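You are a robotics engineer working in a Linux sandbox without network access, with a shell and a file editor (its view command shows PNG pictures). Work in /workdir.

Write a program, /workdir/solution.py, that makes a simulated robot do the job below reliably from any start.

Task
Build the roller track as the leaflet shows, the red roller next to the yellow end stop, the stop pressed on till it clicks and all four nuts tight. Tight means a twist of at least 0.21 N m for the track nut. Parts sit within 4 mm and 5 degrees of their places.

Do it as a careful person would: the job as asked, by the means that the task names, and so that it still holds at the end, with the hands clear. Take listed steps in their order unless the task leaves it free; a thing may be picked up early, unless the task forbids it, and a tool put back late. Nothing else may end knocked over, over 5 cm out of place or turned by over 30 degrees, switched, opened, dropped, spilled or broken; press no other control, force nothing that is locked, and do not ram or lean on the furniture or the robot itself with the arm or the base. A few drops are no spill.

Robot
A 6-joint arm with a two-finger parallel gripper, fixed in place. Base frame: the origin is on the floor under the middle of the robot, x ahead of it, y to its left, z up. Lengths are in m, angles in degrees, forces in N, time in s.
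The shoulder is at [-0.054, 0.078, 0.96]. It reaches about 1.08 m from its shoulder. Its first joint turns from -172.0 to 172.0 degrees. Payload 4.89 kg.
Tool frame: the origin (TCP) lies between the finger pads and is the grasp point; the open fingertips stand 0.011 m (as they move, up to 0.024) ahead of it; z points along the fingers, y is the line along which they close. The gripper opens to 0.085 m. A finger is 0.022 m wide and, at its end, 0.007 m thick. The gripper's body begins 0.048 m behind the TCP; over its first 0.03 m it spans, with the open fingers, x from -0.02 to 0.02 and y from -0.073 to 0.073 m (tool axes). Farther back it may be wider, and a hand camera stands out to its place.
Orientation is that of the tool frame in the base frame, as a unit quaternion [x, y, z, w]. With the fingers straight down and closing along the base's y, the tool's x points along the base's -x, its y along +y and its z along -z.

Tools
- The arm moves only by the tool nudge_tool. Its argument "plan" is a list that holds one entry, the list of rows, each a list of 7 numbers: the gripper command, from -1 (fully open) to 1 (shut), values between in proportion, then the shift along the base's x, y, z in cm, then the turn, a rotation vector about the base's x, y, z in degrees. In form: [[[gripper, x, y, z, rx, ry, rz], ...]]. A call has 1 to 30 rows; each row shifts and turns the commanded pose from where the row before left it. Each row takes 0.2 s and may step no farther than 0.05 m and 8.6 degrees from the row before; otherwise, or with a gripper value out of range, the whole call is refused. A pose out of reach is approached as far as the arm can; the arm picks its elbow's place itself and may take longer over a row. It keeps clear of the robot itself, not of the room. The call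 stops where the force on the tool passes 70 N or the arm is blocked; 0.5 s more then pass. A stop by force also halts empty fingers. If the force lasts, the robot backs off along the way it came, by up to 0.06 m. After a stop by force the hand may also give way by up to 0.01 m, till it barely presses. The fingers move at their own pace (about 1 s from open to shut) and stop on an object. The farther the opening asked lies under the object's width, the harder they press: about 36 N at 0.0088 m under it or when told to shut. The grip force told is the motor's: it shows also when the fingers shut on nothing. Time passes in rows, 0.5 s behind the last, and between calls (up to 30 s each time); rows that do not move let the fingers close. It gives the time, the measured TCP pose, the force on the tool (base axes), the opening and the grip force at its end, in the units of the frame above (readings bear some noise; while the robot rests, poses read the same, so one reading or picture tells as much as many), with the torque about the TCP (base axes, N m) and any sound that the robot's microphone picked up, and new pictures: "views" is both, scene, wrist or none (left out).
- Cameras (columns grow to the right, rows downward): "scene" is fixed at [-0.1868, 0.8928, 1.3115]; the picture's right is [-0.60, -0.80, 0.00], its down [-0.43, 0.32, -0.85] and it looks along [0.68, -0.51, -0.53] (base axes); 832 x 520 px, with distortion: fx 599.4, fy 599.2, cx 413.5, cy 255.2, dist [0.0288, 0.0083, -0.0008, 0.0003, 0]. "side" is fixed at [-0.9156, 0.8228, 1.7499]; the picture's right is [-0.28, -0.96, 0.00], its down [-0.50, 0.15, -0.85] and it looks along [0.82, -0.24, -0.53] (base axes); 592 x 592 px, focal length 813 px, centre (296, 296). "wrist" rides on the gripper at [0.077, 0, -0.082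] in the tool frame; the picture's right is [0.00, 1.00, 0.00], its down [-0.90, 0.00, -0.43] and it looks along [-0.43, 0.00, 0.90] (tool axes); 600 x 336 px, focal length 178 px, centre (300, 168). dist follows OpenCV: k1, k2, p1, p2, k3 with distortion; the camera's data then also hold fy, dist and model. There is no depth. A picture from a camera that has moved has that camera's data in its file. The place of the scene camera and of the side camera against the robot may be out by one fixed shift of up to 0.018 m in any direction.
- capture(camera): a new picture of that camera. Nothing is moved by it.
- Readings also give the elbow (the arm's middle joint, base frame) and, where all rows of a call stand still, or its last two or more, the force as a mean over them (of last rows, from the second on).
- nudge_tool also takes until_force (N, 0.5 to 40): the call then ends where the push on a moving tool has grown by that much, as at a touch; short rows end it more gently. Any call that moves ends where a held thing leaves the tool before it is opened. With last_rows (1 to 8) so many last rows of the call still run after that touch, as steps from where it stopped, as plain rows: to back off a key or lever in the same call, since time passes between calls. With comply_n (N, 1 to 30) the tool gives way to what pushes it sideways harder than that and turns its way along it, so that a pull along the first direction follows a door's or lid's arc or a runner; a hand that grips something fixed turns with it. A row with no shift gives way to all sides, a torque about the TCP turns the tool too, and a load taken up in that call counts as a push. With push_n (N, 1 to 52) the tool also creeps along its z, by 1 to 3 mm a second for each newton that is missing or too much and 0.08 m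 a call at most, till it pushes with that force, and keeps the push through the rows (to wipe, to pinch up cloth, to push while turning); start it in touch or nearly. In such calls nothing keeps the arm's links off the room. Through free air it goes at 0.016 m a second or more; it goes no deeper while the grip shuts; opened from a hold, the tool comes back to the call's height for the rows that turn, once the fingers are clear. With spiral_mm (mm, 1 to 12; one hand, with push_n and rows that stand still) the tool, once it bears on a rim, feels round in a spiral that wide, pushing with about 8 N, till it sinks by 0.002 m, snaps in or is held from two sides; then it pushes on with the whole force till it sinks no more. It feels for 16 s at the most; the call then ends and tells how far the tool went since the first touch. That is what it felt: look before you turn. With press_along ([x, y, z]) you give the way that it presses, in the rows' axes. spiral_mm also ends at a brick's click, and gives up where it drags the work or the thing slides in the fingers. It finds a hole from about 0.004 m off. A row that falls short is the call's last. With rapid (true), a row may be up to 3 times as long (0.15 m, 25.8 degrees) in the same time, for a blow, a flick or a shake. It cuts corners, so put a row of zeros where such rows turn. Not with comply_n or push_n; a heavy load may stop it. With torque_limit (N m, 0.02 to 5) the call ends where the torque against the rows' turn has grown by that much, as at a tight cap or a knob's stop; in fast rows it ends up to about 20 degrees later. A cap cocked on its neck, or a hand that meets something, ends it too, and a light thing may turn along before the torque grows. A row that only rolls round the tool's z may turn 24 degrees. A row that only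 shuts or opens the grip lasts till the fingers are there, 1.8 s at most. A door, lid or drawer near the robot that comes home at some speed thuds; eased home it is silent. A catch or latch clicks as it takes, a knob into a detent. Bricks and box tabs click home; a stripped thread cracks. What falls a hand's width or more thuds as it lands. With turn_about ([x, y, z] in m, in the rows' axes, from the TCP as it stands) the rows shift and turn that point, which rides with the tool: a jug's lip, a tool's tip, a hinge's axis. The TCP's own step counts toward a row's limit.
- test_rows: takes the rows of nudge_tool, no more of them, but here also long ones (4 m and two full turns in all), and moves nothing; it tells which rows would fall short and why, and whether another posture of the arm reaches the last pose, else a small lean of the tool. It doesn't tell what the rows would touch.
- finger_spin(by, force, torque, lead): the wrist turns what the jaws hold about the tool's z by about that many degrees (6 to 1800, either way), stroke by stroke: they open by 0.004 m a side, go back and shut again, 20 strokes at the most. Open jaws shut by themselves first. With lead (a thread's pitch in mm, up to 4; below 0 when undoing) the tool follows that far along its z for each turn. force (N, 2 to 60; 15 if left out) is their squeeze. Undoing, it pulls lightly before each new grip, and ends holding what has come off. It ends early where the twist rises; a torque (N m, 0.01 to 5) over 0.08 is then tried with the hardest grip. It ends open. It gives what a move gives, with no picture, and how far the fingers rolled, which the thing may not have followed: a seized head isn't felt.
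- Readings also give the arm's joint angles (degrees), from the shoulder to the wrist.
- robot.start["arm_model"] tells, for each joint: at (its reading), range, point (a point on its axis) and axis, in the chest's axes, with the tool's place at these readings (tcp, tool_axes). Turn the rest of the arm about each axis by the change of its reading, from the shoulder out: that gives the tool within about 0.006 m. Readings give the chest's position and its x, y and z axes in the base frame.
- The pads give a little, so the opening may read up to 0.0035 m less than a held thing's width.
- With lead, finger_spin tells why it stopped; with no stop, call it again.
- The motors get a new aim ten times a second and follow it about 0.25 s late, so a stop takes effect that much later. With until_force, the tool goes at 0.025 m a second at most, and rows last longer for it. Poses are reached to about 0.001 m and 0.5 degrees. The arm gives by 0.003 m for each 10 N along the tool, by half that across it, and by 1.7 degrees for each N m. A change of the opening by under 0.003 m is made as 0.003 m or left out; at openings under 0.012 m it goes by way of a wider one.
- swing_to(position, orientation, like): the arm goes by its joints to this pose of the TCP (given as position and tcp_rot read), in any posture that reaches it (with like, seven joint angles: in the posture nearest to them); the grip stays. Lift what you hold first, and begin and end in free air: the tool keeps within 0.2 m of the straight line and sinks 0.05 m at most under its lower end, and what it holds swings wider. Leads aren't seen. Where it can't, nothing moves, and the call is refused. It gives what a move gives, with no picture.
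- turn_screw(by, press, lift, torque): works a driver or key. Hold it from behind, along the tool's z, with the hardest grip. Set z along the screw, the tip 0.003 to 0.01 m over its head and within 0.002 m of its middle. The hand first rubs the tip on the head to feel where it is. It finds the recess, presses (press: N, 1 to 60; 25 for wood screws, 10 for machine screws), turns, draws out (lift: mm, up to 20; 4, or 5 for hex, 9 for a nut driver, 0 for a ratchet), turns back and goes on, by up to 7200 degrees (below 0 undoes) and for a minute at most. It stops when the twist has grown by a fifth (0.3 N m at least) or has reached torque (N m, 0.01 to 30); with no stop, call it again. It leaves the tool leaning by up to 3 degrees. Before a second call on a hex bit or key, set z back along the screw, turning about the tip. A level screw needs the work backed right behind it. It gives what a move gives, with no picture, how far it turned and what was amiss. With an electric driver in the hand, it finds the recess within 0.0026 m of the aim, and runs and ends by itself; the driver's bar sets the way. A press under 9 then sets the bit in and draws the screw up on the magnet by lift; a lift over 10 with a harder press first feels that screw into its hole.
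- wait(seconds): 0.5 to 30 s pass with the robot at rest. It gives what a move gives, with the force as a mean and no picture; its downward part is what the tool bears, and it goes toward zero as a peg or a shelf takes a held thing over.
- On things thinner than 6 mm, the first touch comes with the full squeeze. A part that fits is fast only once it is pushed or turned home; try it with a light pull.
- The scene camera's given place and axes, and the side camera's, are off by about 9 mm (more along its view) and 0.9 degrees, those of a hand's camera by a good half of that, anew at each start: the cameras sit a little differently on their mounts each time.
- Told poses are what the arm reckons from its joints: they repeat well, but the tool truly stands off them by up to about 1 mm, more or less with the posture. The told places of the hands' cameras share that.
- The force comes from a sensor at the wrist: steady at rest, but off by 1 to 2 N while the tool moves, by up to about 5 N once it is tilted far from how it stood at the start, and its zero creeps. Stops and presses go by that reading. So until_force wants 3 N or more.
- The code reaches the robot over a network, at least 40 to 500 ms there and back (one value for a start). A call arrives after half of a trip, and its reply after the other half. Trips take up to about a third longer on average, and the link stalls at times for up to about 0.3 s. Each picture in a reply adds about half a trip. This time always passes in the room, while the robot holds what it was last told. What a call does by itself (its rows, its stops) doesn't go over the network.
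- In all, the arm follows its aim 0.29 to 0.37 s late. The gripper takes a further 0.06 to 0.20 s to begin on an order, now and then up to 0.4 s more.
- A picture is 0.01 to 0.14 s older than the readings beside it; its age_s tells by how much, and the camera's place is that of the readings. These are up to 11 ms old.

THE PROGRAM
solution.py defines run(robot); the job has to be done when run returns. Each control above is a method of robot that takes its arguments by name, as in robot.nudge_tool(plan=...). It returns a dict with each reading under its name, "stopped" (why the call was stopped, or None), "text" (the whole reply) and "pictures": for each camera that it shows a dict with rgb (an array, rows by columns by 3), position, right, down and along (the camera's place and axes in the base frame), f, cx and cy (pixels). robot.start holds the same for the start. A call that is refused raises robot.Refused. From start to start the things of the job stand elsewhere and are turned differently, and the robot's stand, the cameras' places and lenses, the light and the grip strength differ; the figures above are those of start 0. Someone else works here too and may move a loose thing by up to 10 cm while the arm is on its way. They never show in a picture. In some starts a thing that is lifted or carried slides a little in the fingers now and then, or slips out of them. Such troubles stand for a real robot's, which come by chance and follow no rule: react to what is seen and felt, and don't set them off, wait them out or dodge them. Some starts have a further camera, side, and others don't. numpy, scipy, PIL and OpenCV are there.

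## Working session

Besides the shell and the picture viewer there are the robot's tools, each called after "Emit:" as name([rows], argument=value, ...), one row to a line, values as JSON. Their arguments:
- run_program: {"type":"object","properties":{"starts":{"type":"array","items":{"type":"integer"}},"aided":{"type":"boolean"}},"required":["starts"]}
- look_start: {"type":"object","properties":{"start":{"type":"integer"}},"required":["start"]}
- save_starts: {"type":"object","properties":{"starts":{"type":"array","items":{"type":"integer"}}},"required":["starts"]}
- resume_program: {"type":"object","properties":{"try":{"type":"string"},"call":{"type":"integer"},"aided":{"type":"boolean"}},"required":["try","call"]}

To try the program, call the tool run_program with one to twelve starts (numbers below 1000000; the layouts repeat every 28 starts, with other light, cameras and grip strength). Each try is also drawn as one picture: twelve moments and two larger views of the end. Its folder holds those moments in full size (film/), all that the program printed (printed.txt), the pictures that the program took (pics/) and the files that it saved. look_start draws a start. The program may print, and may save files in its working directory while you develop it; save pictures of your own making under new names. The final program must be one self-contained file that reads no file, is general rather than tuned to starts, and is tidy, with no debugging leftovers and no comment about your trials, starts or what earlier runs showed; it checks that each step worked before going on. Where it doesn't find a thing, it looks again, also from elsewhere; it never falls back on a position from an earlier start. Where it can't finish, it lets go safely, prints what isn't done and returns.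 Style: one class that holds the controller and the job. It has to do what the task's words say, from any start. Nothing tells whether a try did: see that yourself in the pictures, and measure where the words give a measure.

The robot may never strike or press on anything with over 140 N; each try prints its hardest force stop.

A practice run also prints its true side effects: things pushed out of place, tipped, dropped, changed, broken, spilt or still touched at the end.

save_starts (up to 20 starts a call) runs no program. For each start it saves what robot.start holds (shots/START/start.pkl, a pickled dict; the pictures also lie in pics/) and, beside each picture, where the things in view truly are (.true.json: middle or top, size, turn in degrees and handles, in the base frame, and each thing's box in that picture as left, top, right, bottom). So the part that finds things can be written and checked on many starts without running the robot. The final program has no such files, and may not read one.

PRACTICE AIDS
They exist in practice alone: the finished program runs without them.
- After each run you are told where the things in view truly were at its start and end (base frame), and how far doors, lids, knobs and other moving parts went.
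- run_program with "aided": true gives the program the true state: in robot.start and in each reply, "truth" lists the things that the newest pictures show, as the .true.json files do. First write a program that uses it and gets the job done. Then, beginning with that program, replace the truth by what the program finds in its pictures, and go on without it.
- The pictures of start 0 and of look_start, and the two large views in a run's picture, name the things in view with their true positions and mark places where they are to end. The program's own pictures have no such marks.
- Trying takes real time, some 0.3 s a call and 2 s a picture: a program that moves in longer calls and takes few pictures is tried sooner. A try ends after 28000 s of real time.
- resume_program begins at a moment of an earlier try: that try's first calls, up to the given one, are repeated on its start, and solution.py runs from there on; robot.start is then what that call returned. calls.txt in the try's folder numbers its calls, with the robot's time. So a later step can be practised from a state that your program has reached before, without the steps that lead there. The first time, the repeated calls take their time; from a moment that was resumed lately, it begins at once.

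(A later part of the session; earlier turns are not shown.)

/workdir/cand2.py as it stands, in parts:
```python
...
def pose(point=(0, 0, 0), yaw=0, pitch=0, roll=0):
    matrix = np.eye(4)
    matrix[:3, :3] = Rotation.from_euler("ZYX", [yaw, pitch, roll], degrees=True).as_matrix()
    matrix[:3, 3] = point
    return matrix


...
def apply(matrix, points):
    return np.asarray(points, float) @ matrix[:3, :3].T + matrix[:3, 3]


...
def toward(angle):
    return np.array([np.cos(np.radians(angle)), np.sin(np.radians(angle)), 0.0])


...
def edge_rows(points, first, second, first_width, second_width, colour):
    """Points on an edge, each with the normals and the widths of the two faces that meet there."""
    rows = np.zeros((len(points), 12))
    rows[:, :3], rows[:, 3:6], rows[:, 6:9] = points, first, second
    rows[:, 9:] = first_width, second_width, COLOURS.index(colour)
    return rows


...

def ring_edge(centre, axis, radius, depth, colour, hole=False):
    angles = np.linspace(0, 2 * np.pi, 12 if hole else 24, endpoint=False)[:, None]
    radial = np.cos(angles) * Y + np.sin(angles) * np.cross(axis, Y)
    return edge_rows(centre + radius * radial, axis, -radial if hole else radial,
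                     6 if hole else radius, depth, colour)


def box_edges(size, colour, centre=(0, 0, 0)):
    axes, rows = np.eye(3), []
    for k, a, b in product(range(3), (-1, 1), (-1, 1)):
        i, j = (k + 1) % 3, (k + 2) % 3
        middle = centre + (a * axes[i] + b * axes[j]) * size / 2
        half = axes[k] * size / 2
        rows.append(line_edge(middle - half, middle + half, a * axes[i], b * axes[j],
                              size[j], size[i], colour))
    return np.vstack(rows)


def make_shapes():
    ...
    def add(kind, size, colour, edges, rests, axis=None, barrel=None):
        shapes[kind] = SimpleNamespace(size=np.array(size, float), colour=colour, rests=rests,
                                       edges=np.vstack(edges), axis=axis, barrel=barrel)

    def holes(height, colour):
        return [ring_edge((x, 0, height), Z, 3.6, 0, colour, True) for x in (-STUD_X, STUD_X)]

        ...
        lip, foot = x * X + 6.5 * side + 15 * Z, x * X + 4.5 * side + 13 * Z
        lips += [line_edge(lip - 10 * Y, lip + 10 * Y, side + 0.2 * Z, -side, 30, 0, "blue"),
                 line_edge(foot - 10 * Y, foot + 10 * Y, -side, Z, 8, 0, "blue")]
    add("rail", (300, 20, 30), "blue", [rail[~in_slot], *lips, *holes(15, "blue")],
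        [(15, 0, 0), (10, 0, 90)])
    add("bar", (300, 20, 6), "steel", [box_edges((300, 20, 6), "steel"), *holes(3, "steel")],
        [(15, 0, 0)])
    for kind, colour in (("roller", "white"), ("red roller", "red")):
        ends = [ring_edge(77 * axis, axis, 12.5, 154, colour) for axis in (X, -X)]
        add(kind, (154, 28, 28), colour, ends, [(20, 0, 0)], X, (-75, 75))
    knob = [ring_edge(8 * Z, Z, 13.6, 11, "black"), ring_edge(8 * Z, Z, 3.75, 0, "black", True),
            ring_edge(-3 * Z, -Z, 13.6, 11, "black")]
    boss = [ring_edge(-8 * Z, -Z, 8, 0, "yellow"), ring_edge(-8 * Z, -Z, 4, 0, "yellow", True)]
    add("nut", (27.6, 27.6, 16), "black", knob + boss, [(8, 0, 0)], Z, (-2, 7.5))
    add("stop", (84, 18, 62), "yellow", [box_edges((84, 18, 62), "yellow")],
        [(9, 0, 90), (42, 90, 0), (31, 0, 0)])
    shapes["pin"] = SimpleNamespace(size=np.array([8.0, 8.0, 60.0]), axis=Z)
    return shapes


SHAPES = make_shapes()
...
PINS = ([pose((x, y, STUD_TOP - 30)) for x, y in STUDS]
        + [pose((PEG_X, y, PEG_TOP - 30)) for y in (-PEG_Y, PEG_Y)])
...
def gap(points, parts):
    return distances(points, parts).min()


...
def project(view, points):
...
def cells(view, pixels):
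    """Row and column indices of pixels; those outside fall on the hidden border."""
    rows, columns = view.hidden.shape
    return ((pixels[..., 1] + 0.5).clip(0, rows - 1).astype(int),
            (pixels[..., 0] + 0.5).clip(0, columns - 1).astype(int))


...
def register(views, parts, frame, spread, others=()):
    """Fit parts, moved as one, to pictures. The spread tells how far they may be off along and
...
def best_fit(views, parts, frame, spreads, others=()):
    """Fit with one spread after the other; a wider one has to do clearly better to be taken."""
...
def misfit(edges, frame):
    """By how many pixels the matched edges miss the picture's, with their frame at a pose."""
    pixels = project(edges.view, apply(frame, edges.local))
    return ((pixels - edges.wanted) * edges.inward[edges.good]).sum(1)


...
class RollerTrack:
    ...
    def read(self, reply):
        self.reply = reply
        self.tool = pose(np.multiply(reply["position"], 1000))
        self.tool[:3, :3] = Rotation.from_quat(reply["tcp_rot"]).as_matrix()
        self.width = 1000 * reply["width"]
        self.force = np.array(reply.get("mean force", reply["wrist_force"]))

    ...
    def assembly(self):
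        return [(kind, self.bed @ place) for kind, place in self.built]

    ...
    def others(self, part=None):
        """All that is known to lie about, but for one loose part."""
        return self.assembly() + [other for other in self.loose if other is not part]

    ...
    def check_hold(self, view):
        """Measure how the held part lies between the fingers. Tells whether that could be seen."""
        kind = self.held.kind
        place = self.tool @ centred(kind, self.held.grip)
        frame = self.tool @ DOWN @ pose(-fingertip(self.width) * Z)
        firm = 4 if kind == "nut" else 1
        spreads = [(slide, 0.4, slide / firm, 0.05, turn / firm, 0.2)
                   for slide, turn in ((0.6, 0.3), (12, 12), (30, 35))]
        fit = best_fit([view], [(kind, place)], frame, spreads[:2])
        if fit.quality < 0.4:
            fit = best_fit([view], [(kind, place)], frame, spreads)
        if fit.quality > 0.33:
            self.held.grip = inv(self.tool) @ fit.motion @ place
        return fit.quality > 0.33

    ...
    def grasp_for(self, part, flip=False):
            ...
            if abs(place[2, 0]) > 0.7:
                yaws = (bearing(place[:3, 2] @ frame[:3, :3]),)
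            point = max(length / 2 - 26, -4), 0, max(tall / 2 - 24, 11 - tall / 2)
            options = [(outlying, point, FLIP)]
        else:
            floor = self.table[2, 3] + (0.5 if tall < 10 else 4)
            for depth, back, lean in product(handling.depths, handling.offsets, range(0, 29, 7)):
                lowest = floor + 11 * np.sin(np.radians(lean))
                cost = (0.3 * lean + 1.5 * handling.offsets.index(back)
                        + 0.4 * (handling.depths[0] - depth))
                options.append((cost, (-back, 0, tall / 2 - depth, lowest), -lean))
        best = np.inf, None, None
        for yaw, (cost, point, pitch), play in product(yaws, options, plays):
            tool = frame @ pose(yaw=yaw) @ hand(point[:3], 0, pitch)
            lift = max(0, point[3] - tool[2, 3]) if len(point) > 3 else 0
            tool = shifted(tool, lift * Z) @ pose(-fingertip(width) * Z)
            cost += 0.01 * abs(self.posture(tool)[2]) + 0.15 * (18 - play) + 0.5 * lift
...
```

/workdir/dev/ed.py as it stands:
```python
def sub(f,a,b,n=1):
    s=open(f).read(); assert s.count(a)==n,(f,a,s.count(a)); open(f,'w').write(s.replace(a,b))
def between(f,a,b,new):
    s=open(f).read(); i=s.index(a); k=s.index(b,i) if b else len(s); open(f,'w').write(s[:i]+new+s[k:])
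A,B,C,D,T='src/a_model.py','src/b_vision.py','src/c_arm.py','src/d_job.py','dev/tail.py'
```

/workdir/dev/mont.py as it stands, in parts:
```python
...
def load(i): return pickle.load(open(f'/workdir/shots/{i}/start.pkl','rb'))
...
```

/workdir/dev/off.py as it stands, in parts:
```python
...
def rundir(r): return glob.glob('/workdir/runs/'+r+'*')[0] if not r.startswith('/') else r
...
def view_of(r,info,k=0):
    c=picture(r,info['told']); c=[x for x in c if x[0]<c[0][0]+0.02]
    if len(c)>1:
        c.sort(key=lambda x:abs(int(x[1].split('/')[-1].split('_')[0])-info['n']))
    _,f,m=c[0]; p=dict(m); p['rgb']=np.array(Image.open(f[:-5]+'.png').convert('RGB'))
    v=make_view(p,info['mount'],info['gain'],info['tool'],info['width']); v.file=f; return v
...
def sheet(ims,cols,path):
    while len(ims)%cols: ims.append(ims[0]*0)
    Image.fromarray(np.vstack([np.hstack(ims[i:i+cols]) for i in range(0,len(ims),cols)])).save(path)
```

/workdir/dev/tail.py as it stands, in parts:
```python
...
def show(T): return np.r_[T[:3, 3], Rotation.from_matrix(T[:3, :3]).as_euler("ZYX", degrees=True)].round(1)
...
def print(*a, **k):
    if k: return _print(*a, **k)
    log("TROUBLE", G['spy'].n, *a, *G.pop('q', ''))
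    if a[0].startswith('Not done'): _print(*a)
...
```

View /workdir/v/a.png

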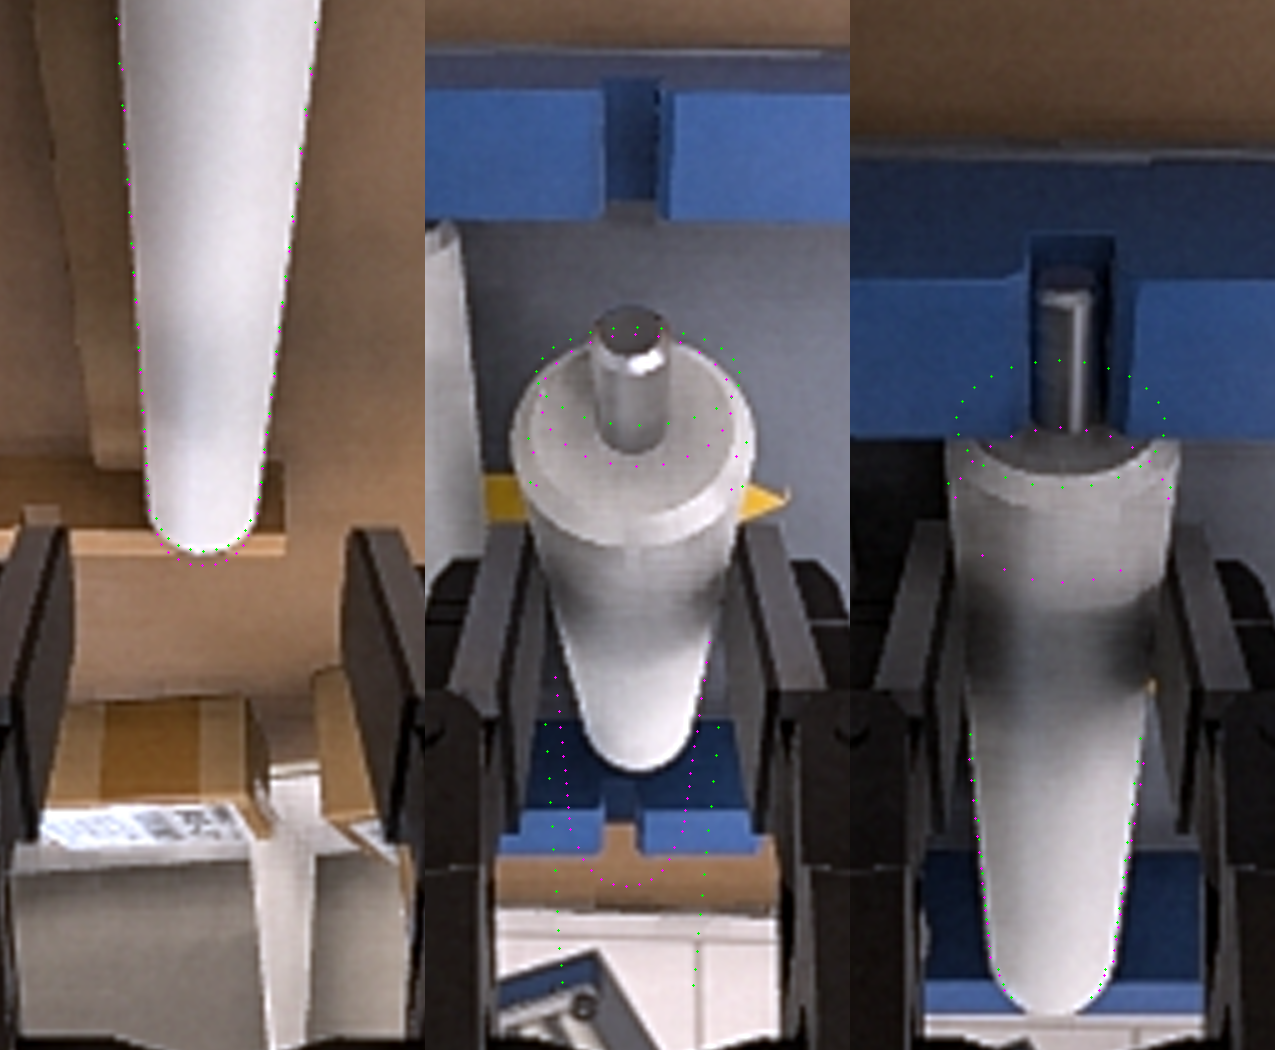

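```bash
cd /workdir && cat > dev/rl.py <<'EOF'
exec(open('/workdir/dev/off.py').read())
def dataset():
    out=[]
    for d in sorted(glob.glob('runs/02[0245]*')+glob.glob('runs/030*')):
        S=pickle.load(open(d+'/surv.pkl','rb')); F=pickle.load(open(d+'/fits.pkl','rb')); seen=set()
        for f in F:
            if 'roller' not in f['parts'][0][0] or f['who']=='track' or (f['n'],f['who']) in seen: continue
            seen.add((f['n'],f['who'])); f['run']=d[5:]
            if f['who']=='sight':
                s=[s for s in S if s['n']<=f['n']][-1]; p=f['parts'][0][1]
                T=[t for i in s['views'] for t in i['truth'] or [] if 'roller' in t['name'] and norm(np.multiply(t['centre'],1000)-p[:3,3])<10]
                if not T: continue
                f['true']=np.multiply(T[0]['centre'],1000)
            out.append(f)
    return out
EOF
cat > dev/h.py <<'EOF'
exec(open('/workdir/dev/rl.py').read())
D=dataset(); import collections; print(collections.Counter(f['who'] for f in D))
S=[f for f in D if f['who']=='sight']; ims=[]
for f in [S[0],S[40],S[90],S[130],[f for f in S if f['run']=='030_start209'][-1]]:
    v=view_of(f['run'],f['views'][0]); k,p=f['parts'][0]; p=p.copy(); p[:3,3]=f['true']; Z_=6
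    sg=np.sign(apply(inv(p),v.camera[:3,3])[0]); im=cv2.resize(v.rgb.clip(0,255).astype(np.uint8),None,fx=Z_,fy=Z_,interpolation=cv2.INTER_CUBIC)
    a=np.radians(np.arange(0,360,15))
    for x,r,col in ((77,11.5,(0,255,0)),(74.5,14,(255,0,255)),(94,4,(0,255,255))):
        for q in project(v,apply(p,np.c_[np.full(24,sg*x),r*np.cos(a),r*np.sin(a)])): cv2.circle(im,tuple(int(u) for u in ((q+.5)*Z_).round()),1,col,-1)
    c=((project(v,apply(p,[(sg*80,0,5)]))[0]+.5)*Z_).astype(int); im=np.pad(im,((200,200),(200,200),(0,0))); ims.append(im[c[1]+30:c[1]+370,c[0]+70:c[0]+330]); print(f['run'],f['n'],apply(inv(p),v.camera[:3,3]).round(),round(f['quality'],2))
sheet(ims,5,'v/a.png')
EOF
python dev/h.py
```

```text
Counter({'check_hold': 491, 'sight': 293, 'confirm': 164})
020_start108 68 [-81.  -2. 164.] 0.75
020_start111 221 [-69.   0. 161.] 0.9
022_start125 71 [-74.   4. 165.] 0.93
024_start134 96 [-78.   0. 174.] 0.66
030_start209 325 [-146.   -2.  137.] 0.41
```

View /workdir/v/a.png

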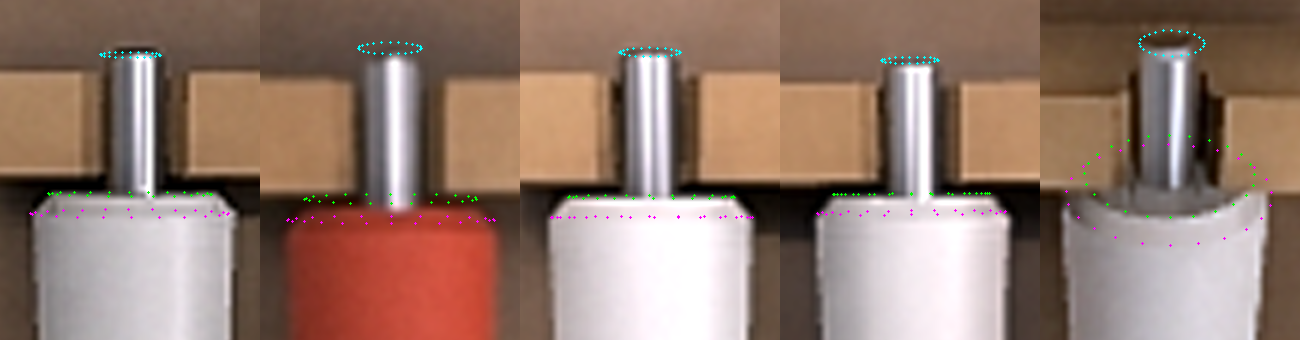

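```bash
cd /workdir && cat > dev/h.py <<'EOF'
exec(open('/workdir/dev/rl.py').read())
from multiprocessing import Pool
D=dataset(); TR={}
for r in {f['run'] for f in D}: TR[r]=[f for f in pickle.load(open(rundir(r)+'/fits.pkl','rb')) if f['who']=='track']
BASE={k:SHAPES[k].edges.copy() for k in ('roller','red roller')}
def variant(i):
    for k,e in BASE.items():
        e=e.copy()
        if i: e[:,9]=0
        if i==2: e[:,1:3]*=12/12.5
        SHAPES[k].edges=e
def work(f):
    v=view_of(f['run'],f['views'][0]); k,p=f['parts'][0]; out=[]
    for i in range(3):
        variant(i); others=f['others']
        if f['who']=='sight':
            fit=register([v],f['parts'],f['frame'],f['spread'],others); e=apply(inv(p),(fit.motion@p)[:3,3])-apply(inv(p),f['true']); out.append((fit.quality,abs(e[0]),abs(e[1])))
        elif f['who']=='confirm':
            fit=best_fit([v],f['parts'],f['frame'],f['spread'],others); d=show(inv(p)@fit.motion@p); out.append((fit.quality,abs(d[2]),abs(d[4])))
        else:
            if i: others=[t for t in TR[f['run']] if t['n']<=f['n']+3][-1]; others=others['parts']+[o for o in others['others'] if gap(o[1][None,:3,3],[(k,p)])>0]
            fit=best_fit([v],f['parts'],f['frame'],[(.6,.4,.6,.05,.3,.2),(12,.4,12,.05,12,.2)],others); d=show(inv(p)@fit.motion@p); out.append((fit.quality,abs(d[2]),abs(d[4])))
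    return out
if __name__=='__main__':
    with Pool(2) as P: R=np.array(P.map(work,D,8))
    pickle.dump(R,open('/tmp/R.pkl','wb'))
    for who in ('sight','check_hold','confirm'):
        r=R[[f['who']==who for f in D]]
        for i in range(3): print(who,i,'q',np.percentile(r[:,i,0],[0,1,5,50]).round(2),'e1',np.percentile(r[:,i,1],[50,95,99,100]).round(1),'e2',np.percentile(r[:,i,2],[50,95,99,100]).round(1))
    for f,r in zip(D,R):
        if r[1,0]<.5 or r[1,1]>3: print(f['run'],f['n'],f['who'],r.round(2).tolist())
EOF
time OMP_NUM_THREADS=1 python dev/h.py | head -50
```

```text
sight 0 q [0.41 0.43 0.45 0.76] e1 [0.9 5.2 6.8 7.4] e2 [0.6 1.9 2.5 3.2]
sight 1 q [0.55 0.57 0.58 0.86] e1 [0.5 2.2 3.9 5. ] e2 [0.6 1.9 2.5 3.2]
sight 2 q [0.57 0.58 0.63 0.91] e1 [0.4 1.7 3.9 5. ] e2 [0.6 1.9 2.5 3.2]
check_hold 0 q [0.26 0.43 0.54 0.79] e1 [ 0.1  1.4  3.  21.8] e2 [ 0.   0.8  4.1 13.2]
check_hold 1 q [0.   0.52 0.61 0.84] e1 [ 0.1  1.4  3.1 19.8] e2 [ 0.   0.6  2.  11.5]
check_hold 2 q [0.   0.53 0.62 0.82] e1 [ 0.2  1.6  2.9 20.4] e2 [ 0.1  0.7  2.8 12.3]
confirm 0 q [0.77 0.79 0.84 0.95] e1 [0.2 0.8 1.1 1.7] e2 [0.  1.5 1.9 2. ]
confirm 1 q [0.73 0.78 0.85 0.95] e1 [0.2 0.5 0.8 1.2] e2 [0.  1.1 1.6 1.8]
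confirm 2 q [0.8  0.86 0.9  0.97] e1 [0.2 0.4 0.7 1.1] e2 [0.  0.  0.1 0.9]
022_start124 257 check_hold [[0.67, 2.9, 2.3], [0.76, 3.1, 0.3], [0.8, 3.1, 0.3]]
024_start138 97 check_hold [[0.5, 0.1, 0.0], [0.5, 0.1, 0.0], [0.58, 1.3, 0.8]]
025_start141 172 sight [[0.62, 3.12, 0.73], [0.6, 3.51, 0.25], [0.63, 2.19, 0.73]]
025_start141 181 check_hold [[0.68, 7.9, 6.4], [0.68, 8.2, 5.4], [0.49, 10.1, 3.8]]
025_start143 134 check_hold [[0.9, 2.9, 1.3], [0.88, 3.1, 1.6], [0.86, 2.9, 1.3]]
025_start144 128 sight [[0.89, 3.47, 0.6], [1.0, 4.81, 0.61], [1.0, 4.86, 0.62]]
025_start144 129 sight [[0.74, 3.36, 0.43], [0.84, 5.0, 0.42], [1.0, 5.04, 0.43]]
025_start144 147 sight [[0.8, 4.14, 1.29], [1.0, 3.8, 1.3], [0.93, 3.86, 1.29]]
025_start144 148 sight [[0.69, 2.22, 1.45], [0.95, 3.71, 1.45], [0.91, 3.75, 1.45]]
025_start144 149 sight [[0.6, 4.12, 1.29], [0.8, 3.86, 1.28], [0.97, 3.88, 1.3]]
025_start144 150 sight [[0.8, 2.12, 1.06], [0.58, 3.91, 1.08], [0.92, 3.92, 1.08]]
025_start145 154 check_hold [[0.89, 9.8, 6.8], [0.82, 9.9, 6.6], [0.86, 8.7, 5.9]]
030_start209 185 check_hold [[0.26, 21.8, 13.2], [0.2, 19.8, 11.5], [0.17, 20.4, 12.3]]
030_start209 214 check_hold [[0.5, 3.7, 3.3], [0.0, 0.0, 0.0], [0.0, 0.0, 0.0]]
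030_start209 216 check_hold [[0.6, 0.2, 0.1], [0.0, 0.0, 0.0], [0.0, 0.0, 0.0]]
030_start209 221 check_hold [[0.44, 5.6, 5.7], [0.0, 0.0, 0.0], [0.0, 0.0, 0.0]]
030_start209 223 check_hold [[0.67, 2.2, 4.0], [0.89, 4.1, 5.6], [0.83, 4.1, 5.6]]
real	1m14.695s
user	2m8.712s
sys	0m12.966s
```

```bash
cd /workdir && cat > /tmp/e.py <<'EOF'
exec(open('dev/ed.py').read())
between(A,'def ring_edge(','def box_edges(','''def ring_edge(centre, axis, radius, face, depth, colour, hole=False):
    """Points on a circle between a flat face and a round one, which have the given widths."""
    angles = np.linspace(0, 2 * np.pi, 12 if hole else 24, endpoint=False)[:, None]
    radial = np.cos(angles) * Y + np.sin(angles) * np.cross(axis, Y)
    return edge_rows(centre + radius * radial, axis, -radial if hole else radial,
                     face, depth, colour)


''')
sub(A,'Z, 3.6, 0, colour, True)','Z, 3.6, 6, 0, colour, True)')
sub(A,'axis, 12.5, 154, colour)','axis, 12, 0, 154, colour)')
between(A,'    knob = [ring_edge','    add("nut"','''    knob = [ring_edge(8 * Z, Z, 13.6, 13.6, 11, "black"),
            ring_edge(8 * Z, Z, 3.75, 6, 0, "black", True),
            ring_edge(-3 * Z, -Z, 13.6, 13.6, 11, "black")]
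    boss = [ring_edge(-8 * Z, -Z, 8, 8, 0, "yellow"),
            ring_edge(-8 * Z, -Z, 4, 6, 0, "yellow", True)]
''')
sub(D,'''spreads[:2])
        if fit.quality < 0.4:
            fit = best_fit([view], [(kind, place)], frame, spreads)''','''spreads[:2], self.assembly())
        if fit.quality < 0.4:
            fit = best_fit([view], [(kind, place)], frame, spreads, self.assembly())''')
sub(D,'1.5 * handling.offsets.index(back)','4.5 * handling.offsets.index(back)')
EOF
python /tmp/e.py; cat > dev/mg.py <<'EOF'
import pickle,glob,numpy as np,collections,sys
Q=collections.defaultdict(list)
for d in sorted(sum((glob.glob('runs/'+a+'*') for a in sys.argv[1:]),[])):
    best={}
    for f in pickle.load(open(d+'/fits.pkl','rb')):
        key=(f['who'],f['parts'][0][0].split()[-1] if f['who']!='track' else (len(f['views']),len(f['parts']),len(f['others']) and sum('roller' in o[0] and abs(o[1][2,3]-772)<5 for o in f['others'])//2*2))
        best[key,f['n']]=max(f['quality'],best.get((key,f['n']),0))
    for (k,n),q in best.items(): Q[k if k[0]!='track' else ('track',k[1][0],min(k[1][1],4),k[1][2])].append((round(float(q),2),d[5:8]+d[14:],n))
for k,v in sorted(Q.items(),key=str):
    v.sort(); print(*k,len(v),np.percentile([x[0] for x in v],[5,50]).round(2),' '.join(f'{q}@{d}:{n}' for q,d,n in v[:4]))
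EOF
python dev/mg.py 022 024 025 030 | grep -v "check_hold"
```

```text
confirm rail 45 [0.63 0.75] 0.63@022120:40 0.63@030215:41 0.63@030215:89 0.64@024132:129
confirm roller 128 [0.85 0.95] 0.79@030208:218 0.8@022125:202 0.82@024138:142 0.83@024133:194
sight bar 43 [0.72 0.96] 0.71@022123:350 0.71@022123:473 0.72@025142:244 0.77@022123:489
sight nut 173 [0.33 0.81] 0.02@024138:286 0.23@025143:344 0.26@022124:181 0.28@022123:200
sight rail 61 [0.33 1.  ] 0.0@022124:89 0.31@022120:97 0.31@022120:113 0.33@022120:105
sight roller 244 [0.45 0.76] 0.41@030209:325 0.43@024132:208 0.43@030209:257 0.43@030209:266
sight stop 52 [0.69 0.96] 0.11@024137:44 0.63@025145:658 0.67@025142:811 0.71@025143:617
track 1 1 0 69 [0.61 0.95] 0.57@024136:42 0.57@024138:40 0.58@025144:40 0.61@022121:40
track 1 2 0 103 [0.57 0.8 ] 0.53@024132:94 0.53@025145:61 0.55@025144:100 0.56@022125:48
track 1 3 0 102 [0.69 0.8 ] 0.63@030209:135 0.64@024132:149 0.66@022125:90 0.68@030209:147
track 1 3 2 136 [0.58 0.72] 0.56@030209:218 0.56@030215:155 0.57@022121:165 0.57@024132:168
track 1 3 4 127 [0.47 0.61] 0.42@022121:251 0.44@025140:173 0.44@030215:190 0.45@024134:177
track 1 3 6 57 [0.5  0.63] 0.49@022123:348 0.5@022121:258 0.5@025141:225 0.5@030215:197
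track 1 4 6 123 [0.57 0.7 ] 0.48@022123:629 0.5@022122:368 0.52@025141:471 0.52@025143:489
track 3 1 0 25 [0.86 0.89] 0.85@024133:14 0.86@022121:14 0.86@025144:14 0.87@024132:14
track 3 2 0 23 [0.55 0.67] 0.49@022120:56 0.55@022125:66 0.57@022120:72 0.58@022120:80
track 3 3 0 10 [0.67 0.7 ] 0.67@022123:196 0.68@022123:191 0.69@022123:171 0.69@022123:176
track 3 3 2 7 [0.67 0.72] 0.66@022123:269 0.7@022124:201 0.71@022124:222 0.72@022124:177
track 3 3 4 38 [0.58 0.67] 0.57@022121:240 0.58@022121:187 0.58@022121:224 0.59@024132:214
track 3 4 6 138 [0.47 0.66] 0.3@022121:327 0.3@022121:337 0.3@022121:347 0.33@022121:332
```

```bash
cd /workdir && cat > dev/h2.py <<'EOF'
exec(open('/workdir/dev/off.py').read())
ims=[]
for r,n in (('022_start121',251),('030_start215',190)):
    f=[f for f in pickle.load(open(rundir(r)+'/fits.pkl','rb')) if f['n']==n and f['who']=='track'][0]; v=view_of(r,f['views'][0])
    fit=best_fit([v],f['parts'],f['frame'],f['spread'],f['others']); e=fit.outlines[0]; S=3
    agree=~e.sharp&np.isfinite(e.found); agree[e.good]=abs(misfit(e,fit.motion@f['frame']))<.9
    col=v.colours[(*cells(v,e.pixels+e.depth*e.inward),e.colour)]
    im=cv2.resize(v.rgb.clip(0,255).astype(np.uint8),None,fx=S,fy=S,interpolation=cv2.INTER_CUBIC)
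    for p,a,c in zip(e.pixels,agree,col): cv2.circle(im,tuple(int(x) for x in ((p+.5)*S).round()),2,(255,0,0) if not a else (0,255,0) if c>.5 else (255,255,0),-1)
    x0=int(np.clip(e.pixels[:,0].mean()*S-640,0,1800-1280)); ims.append(im[120:800,x0:x0+1280]); print(fit.quality,agree.mean(),len(agree))
sheet(ims,1,'v/a.png'); Image.open('v/a.png').resize((1024,1088)).save('v/a.png')
EOF
python dev/h2.py
```

```text
0.4151957631111145 0.7891566265060241 166
0.4354691224939683 0.718562874251497 167
```

View /workdir/v/a.png

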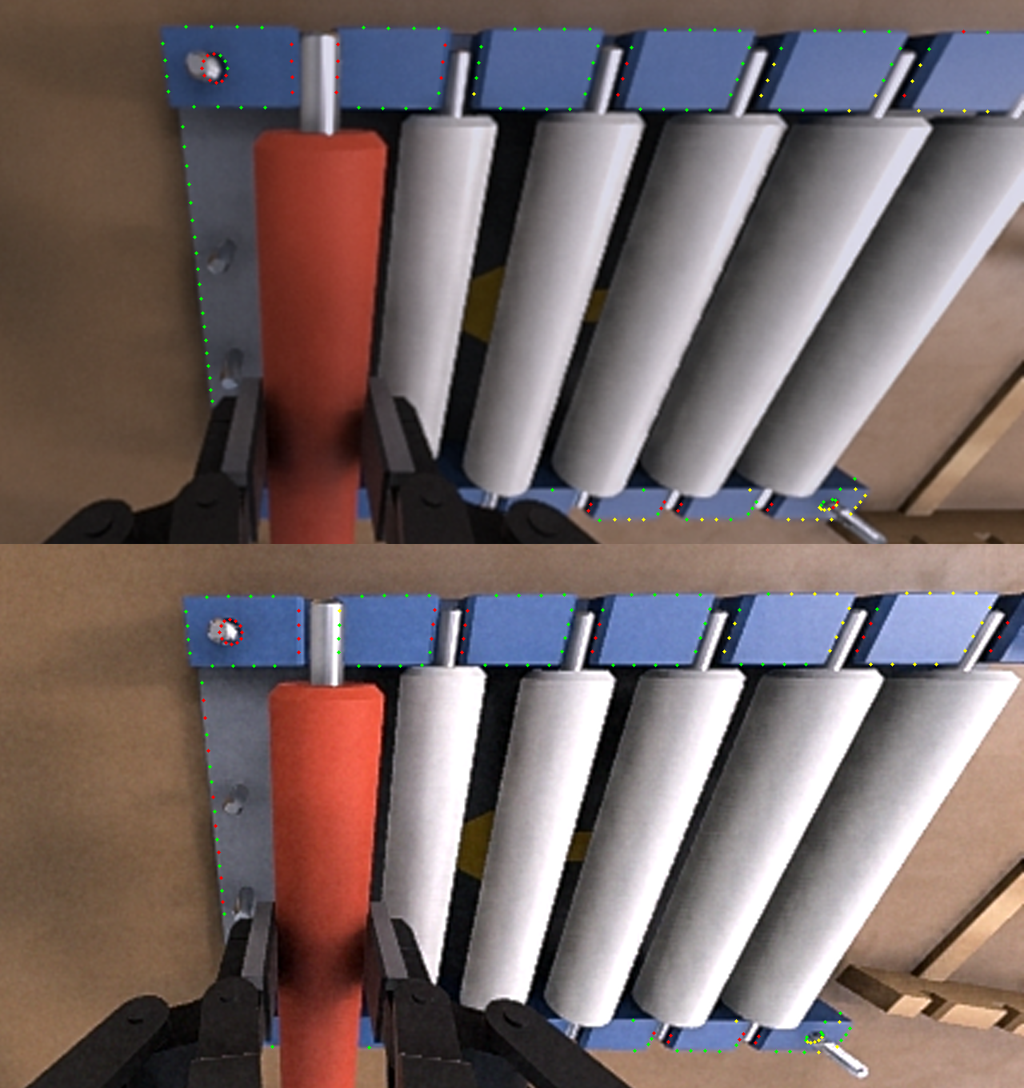

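```bash
cd /workdir && cat > dev/h2.py <<'EOF'
exec(open('/workdir/dev/off.py').read())
from multiprocessing import Pool
D=[]
for d in sorted(glob.glob('runs/02[245]*')+glob.glob('runs/030*')):
    seen=set()
    for f in pickle.load(open(d+'/fits.pkl','rb')):
        if f['who']=='track' and len(f['views'])==1 and f['n'] not in seen: seen.add(f['n']); f['run']=d[5:]; D.append(f)
D=[f for k,f in enumerate(D) if k%3==0 or f['quality']<.55]
def work(f):
    v=view_of(f['run'],f['views'][0]); out=[]
    for i in range(2):
        others=f['others']+[('pin',f['frame']@p) for p in PINS]*i
        fit=register([v],f['parts'],f['frame'],f['spread'][0],others); d=show(inv(f['frame'])@fit.motion@f['frame'])
        off=pose(25*toward(f['n']*37))
        bad=best_fit([v],[(k,off@p) for k,p in f['parts']],off@f['frame'],f['spread'],[(k,off@p) for k,p in others])
        out.append((fit.quality,d[0],d[1],d[3],bad.quality if norm((bad.motion@off@f['frame']-f['frame'])[:2,3])>3 else 0))
    return out
if __name__=='__main__':
    with Pool(2) as P: R=np.array(P.map(work,D,8))
    for i in range(2): print(len(R),np.percentile(R[:,i,0],[0,1,5,50]).round(2),'wrong',np.percentile(R[:,i,4],[50,90,97,100]).round(2))
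    print(np.percentile(abs(R[:,1,1:4]-R[:,0,1:4]),[50,95,100],axis=0).round(2))
EOF
time OMP_NUM_THREADS=1 python dev/h2.py
```

```text
263 [0.28 0.31 0.47 0.7 ] wrong [0.19 0.3  0.38 0.5 ]
263 [0.29 0.35 0.48 0.77] wrong [0.19 0.3  0.37 0.5 ]
[[0.  0.  0. ]
 [0.1 0.1 0.1]
 [1.8 0.4 0.5]]
real	0m43.150s
user	1m14.647s
sys	0m6.327s
```

```bash
cd /workdir && ls && wc -l src/*.py && grep -n "def track" -A70 src/*.py | head -150
```

```text
__pycache__
cand1.py
cand2.py
dev
final.sh
lg.sh
mk.sh
pics
runs
shots
solution.py
src
src_bak1
src_bak2
src_bak3
src_bak4
src_bak5
start0
v
  262 src/a_model.py
  541 src/b_vision.py
  248 src/c_arm.py
  734 src/d_job.py
 1785 total
src/d_job.py:26:    def track(self, views, wide=(15, 15, 1, 0.05, 0.05, 6), fresh=()):
src/d_job.py-27-        """Update the bed's pose from pictures. Rollers roll in their slots and only hide things."""
src/d_job.py-28-        bed = levelled(self.bed, self.table[2, 3])
src/d_job.py-29-        firm = [(kind, bed @ place) for kind, place in self.built if "roller" not in kind]
src/d_job.py-30-        others = [part for part in self.assembly() if "roller" in part[0]]
src/d_job.py-31-        others += [*fresh, *self.in_hand(), *self.loose]
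src/d_job.py-32-        fit = best_fit(views, firm, bed, [(2, 2, 0.5, 0.05, 0.05, 0.7), wide], others)
src/d_job.py-33-        if fit.quality < 0.38:
src/d_job.py-34-            raise RuntimeError("the track is not where it was seen")
src/d_job.py-35-        place = fit.motion @ bed
src/d_job.py-36-        self.bed = levelled(place, place[2, 3])
src/d_job.py-37-        if len(self.built) in (2, 3):
src/d_job.py-38-            self.gauge(views, others)
src/d_job.py-39-
src/d_job.py-40-    def gauge(self, views, others):
src/d_job.py-41-        """Rails have play on their studs: measure the plate by itself, and each rail against it."""
src/d_job.py-42-        parts = self.assembly()
src/d_job.py-43-        fits = [register(views, [part], part[1], (1.5, 1.5, 0.1, 0.02, 0.02, 0.5),
src/d_job.py-44-                         others + [other for other in parts if other is not part])
src/d_job.py-45-                for part in parts]
src/d_job.py-46-        if fits[0].quality > 0.5:
src/d_job.py-47-            place = fits[0].motion @ self.bed
src/d_job.py-48-            self.bed = levelled(place, place[2, 3])
src/d_job.py-49-            for index, ((kind, place), fit) in enumerate(zip(parts, fits)):
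src/d_job.py-50-                if index and fit.quality > 0.5:
src/d_job.py-51-                    self.built[index] = kind, levelled(inv(self.bed) @ fit.motion @ place, 23)
src/d_job.py-52-
src/d_job.py-53-    def on_table(self, points):
src/d_job.py-54-        """Which points lie over the table. At its back, where the leaflet stands, they have to be
src/d_job.py-55-        next to bare table."""
src/d_job.py-56-        aside, behind, _ = np.moveaxis(apply(inv(self.table), points), -1, 0)
src/d_job.py-57-        bare = KDTree(self.room[0][self.room[1] > 6, :2])
src/d_job.py-58-        near = bare.query(points[..., :2], distance_upper_bound=32)[0] < np.inf
src/d_job.py-59-        return (abs(aside) < self.table_end - 12) & (behind > -310) & (behind < 125 + 65 * near)
src/d_job.py-60-
src/d_job.py-61-    def survey(self, seats=()):
src/d_job.py-62-        """Look over the whole table for the track, the loose parts and the room between them;
src/d_job.py-63-        and again from nearer and from aside if a part is missing. It may also have dropped into
src/d_job.py-64-        one of the given seats."""
src/d_job.py-65-        self.rise(150)
src/d_job.py-66-        self.opening, self.surveys = 12, self.surveys + 1
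src/d_job.py-67-        views, frames = [], []
src/d_job.py-68-        for step, stagger, turn, distance in ((200, 0, 0, 420),
src/d_job.py-69-                                              (150, 90, 20 + 15 * (self.surveys % 4), 290)):
src/d_job.py-70-            if apply(inv(self.table), self.tool[:3, 3])[0] > 0:
src/d_job.py-71-                step = -step
src/d_job.py-72-            for index in range(5):
src/d_job.py-73-                pitch, side = ((-22, 1), (5, -1))[(index + self.surveys) % 2]
src/d_job.py-74-                frames.append(self.table @ pose(((index - 2) * step, -60 - side * stagger, 0)))
src/d_job.py-75-                heading = bearing(self.table[:3, 1]) + side * turn
src/d_job.py-76-                views.append(self.look(self.viewpoint(frames[-1][:3, 3], heading, pitch, distance)))
src/d_job.py-77-            self.take_stock(views, frames, seats)
src/d_job.py-78-            if not any(map(self.missing, HANDLING)):
src/d_job.py-79-                break
src/d_job.py-80-        if self.missing("nut"):
src/d_job.py-81-            self.hunt(views)
src/d_job.py-82-
src/d_job.py-83-    def take_stock(self, views, frames, seats):
src/d_job.py-84-        self.room = bare_table(views, self.table)
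src/d_job.py-85-        if self.table_end is None:
src/d_job.py-86-            self.table, self.table_end = table_frame(*self.room, self.table)
src/d_job.py-87-        with suppress(RuntimeError):
src/d_job.py-88-            self.track(views[1:4], (110, 110, 1, 0.05, 0.05, 30))
src/d_job.py-89-        known, self.loose = self.loose, []
src/d_job.py-90-        for part in known + [(kind, self.bed @ seat) for kind, seat in seats]:
src/d_job.py-91-            others = self.assembly() + [other for other in known
src/d_job.py-92-                                        if norm((other[1] - part[1])[:3, 3]) > 10]
src/d_job.py-93-            self.accept(part[0], [fit_resting(views, *part, others)], 0.6)
src/d_job.py-94-        for fallen, kind in product((False, True), HANDLING):
src/d_job.py-95-            if not self.missing(kind) or (fallen and kind == "nut"):
src/d_job.py-96-                continue
```

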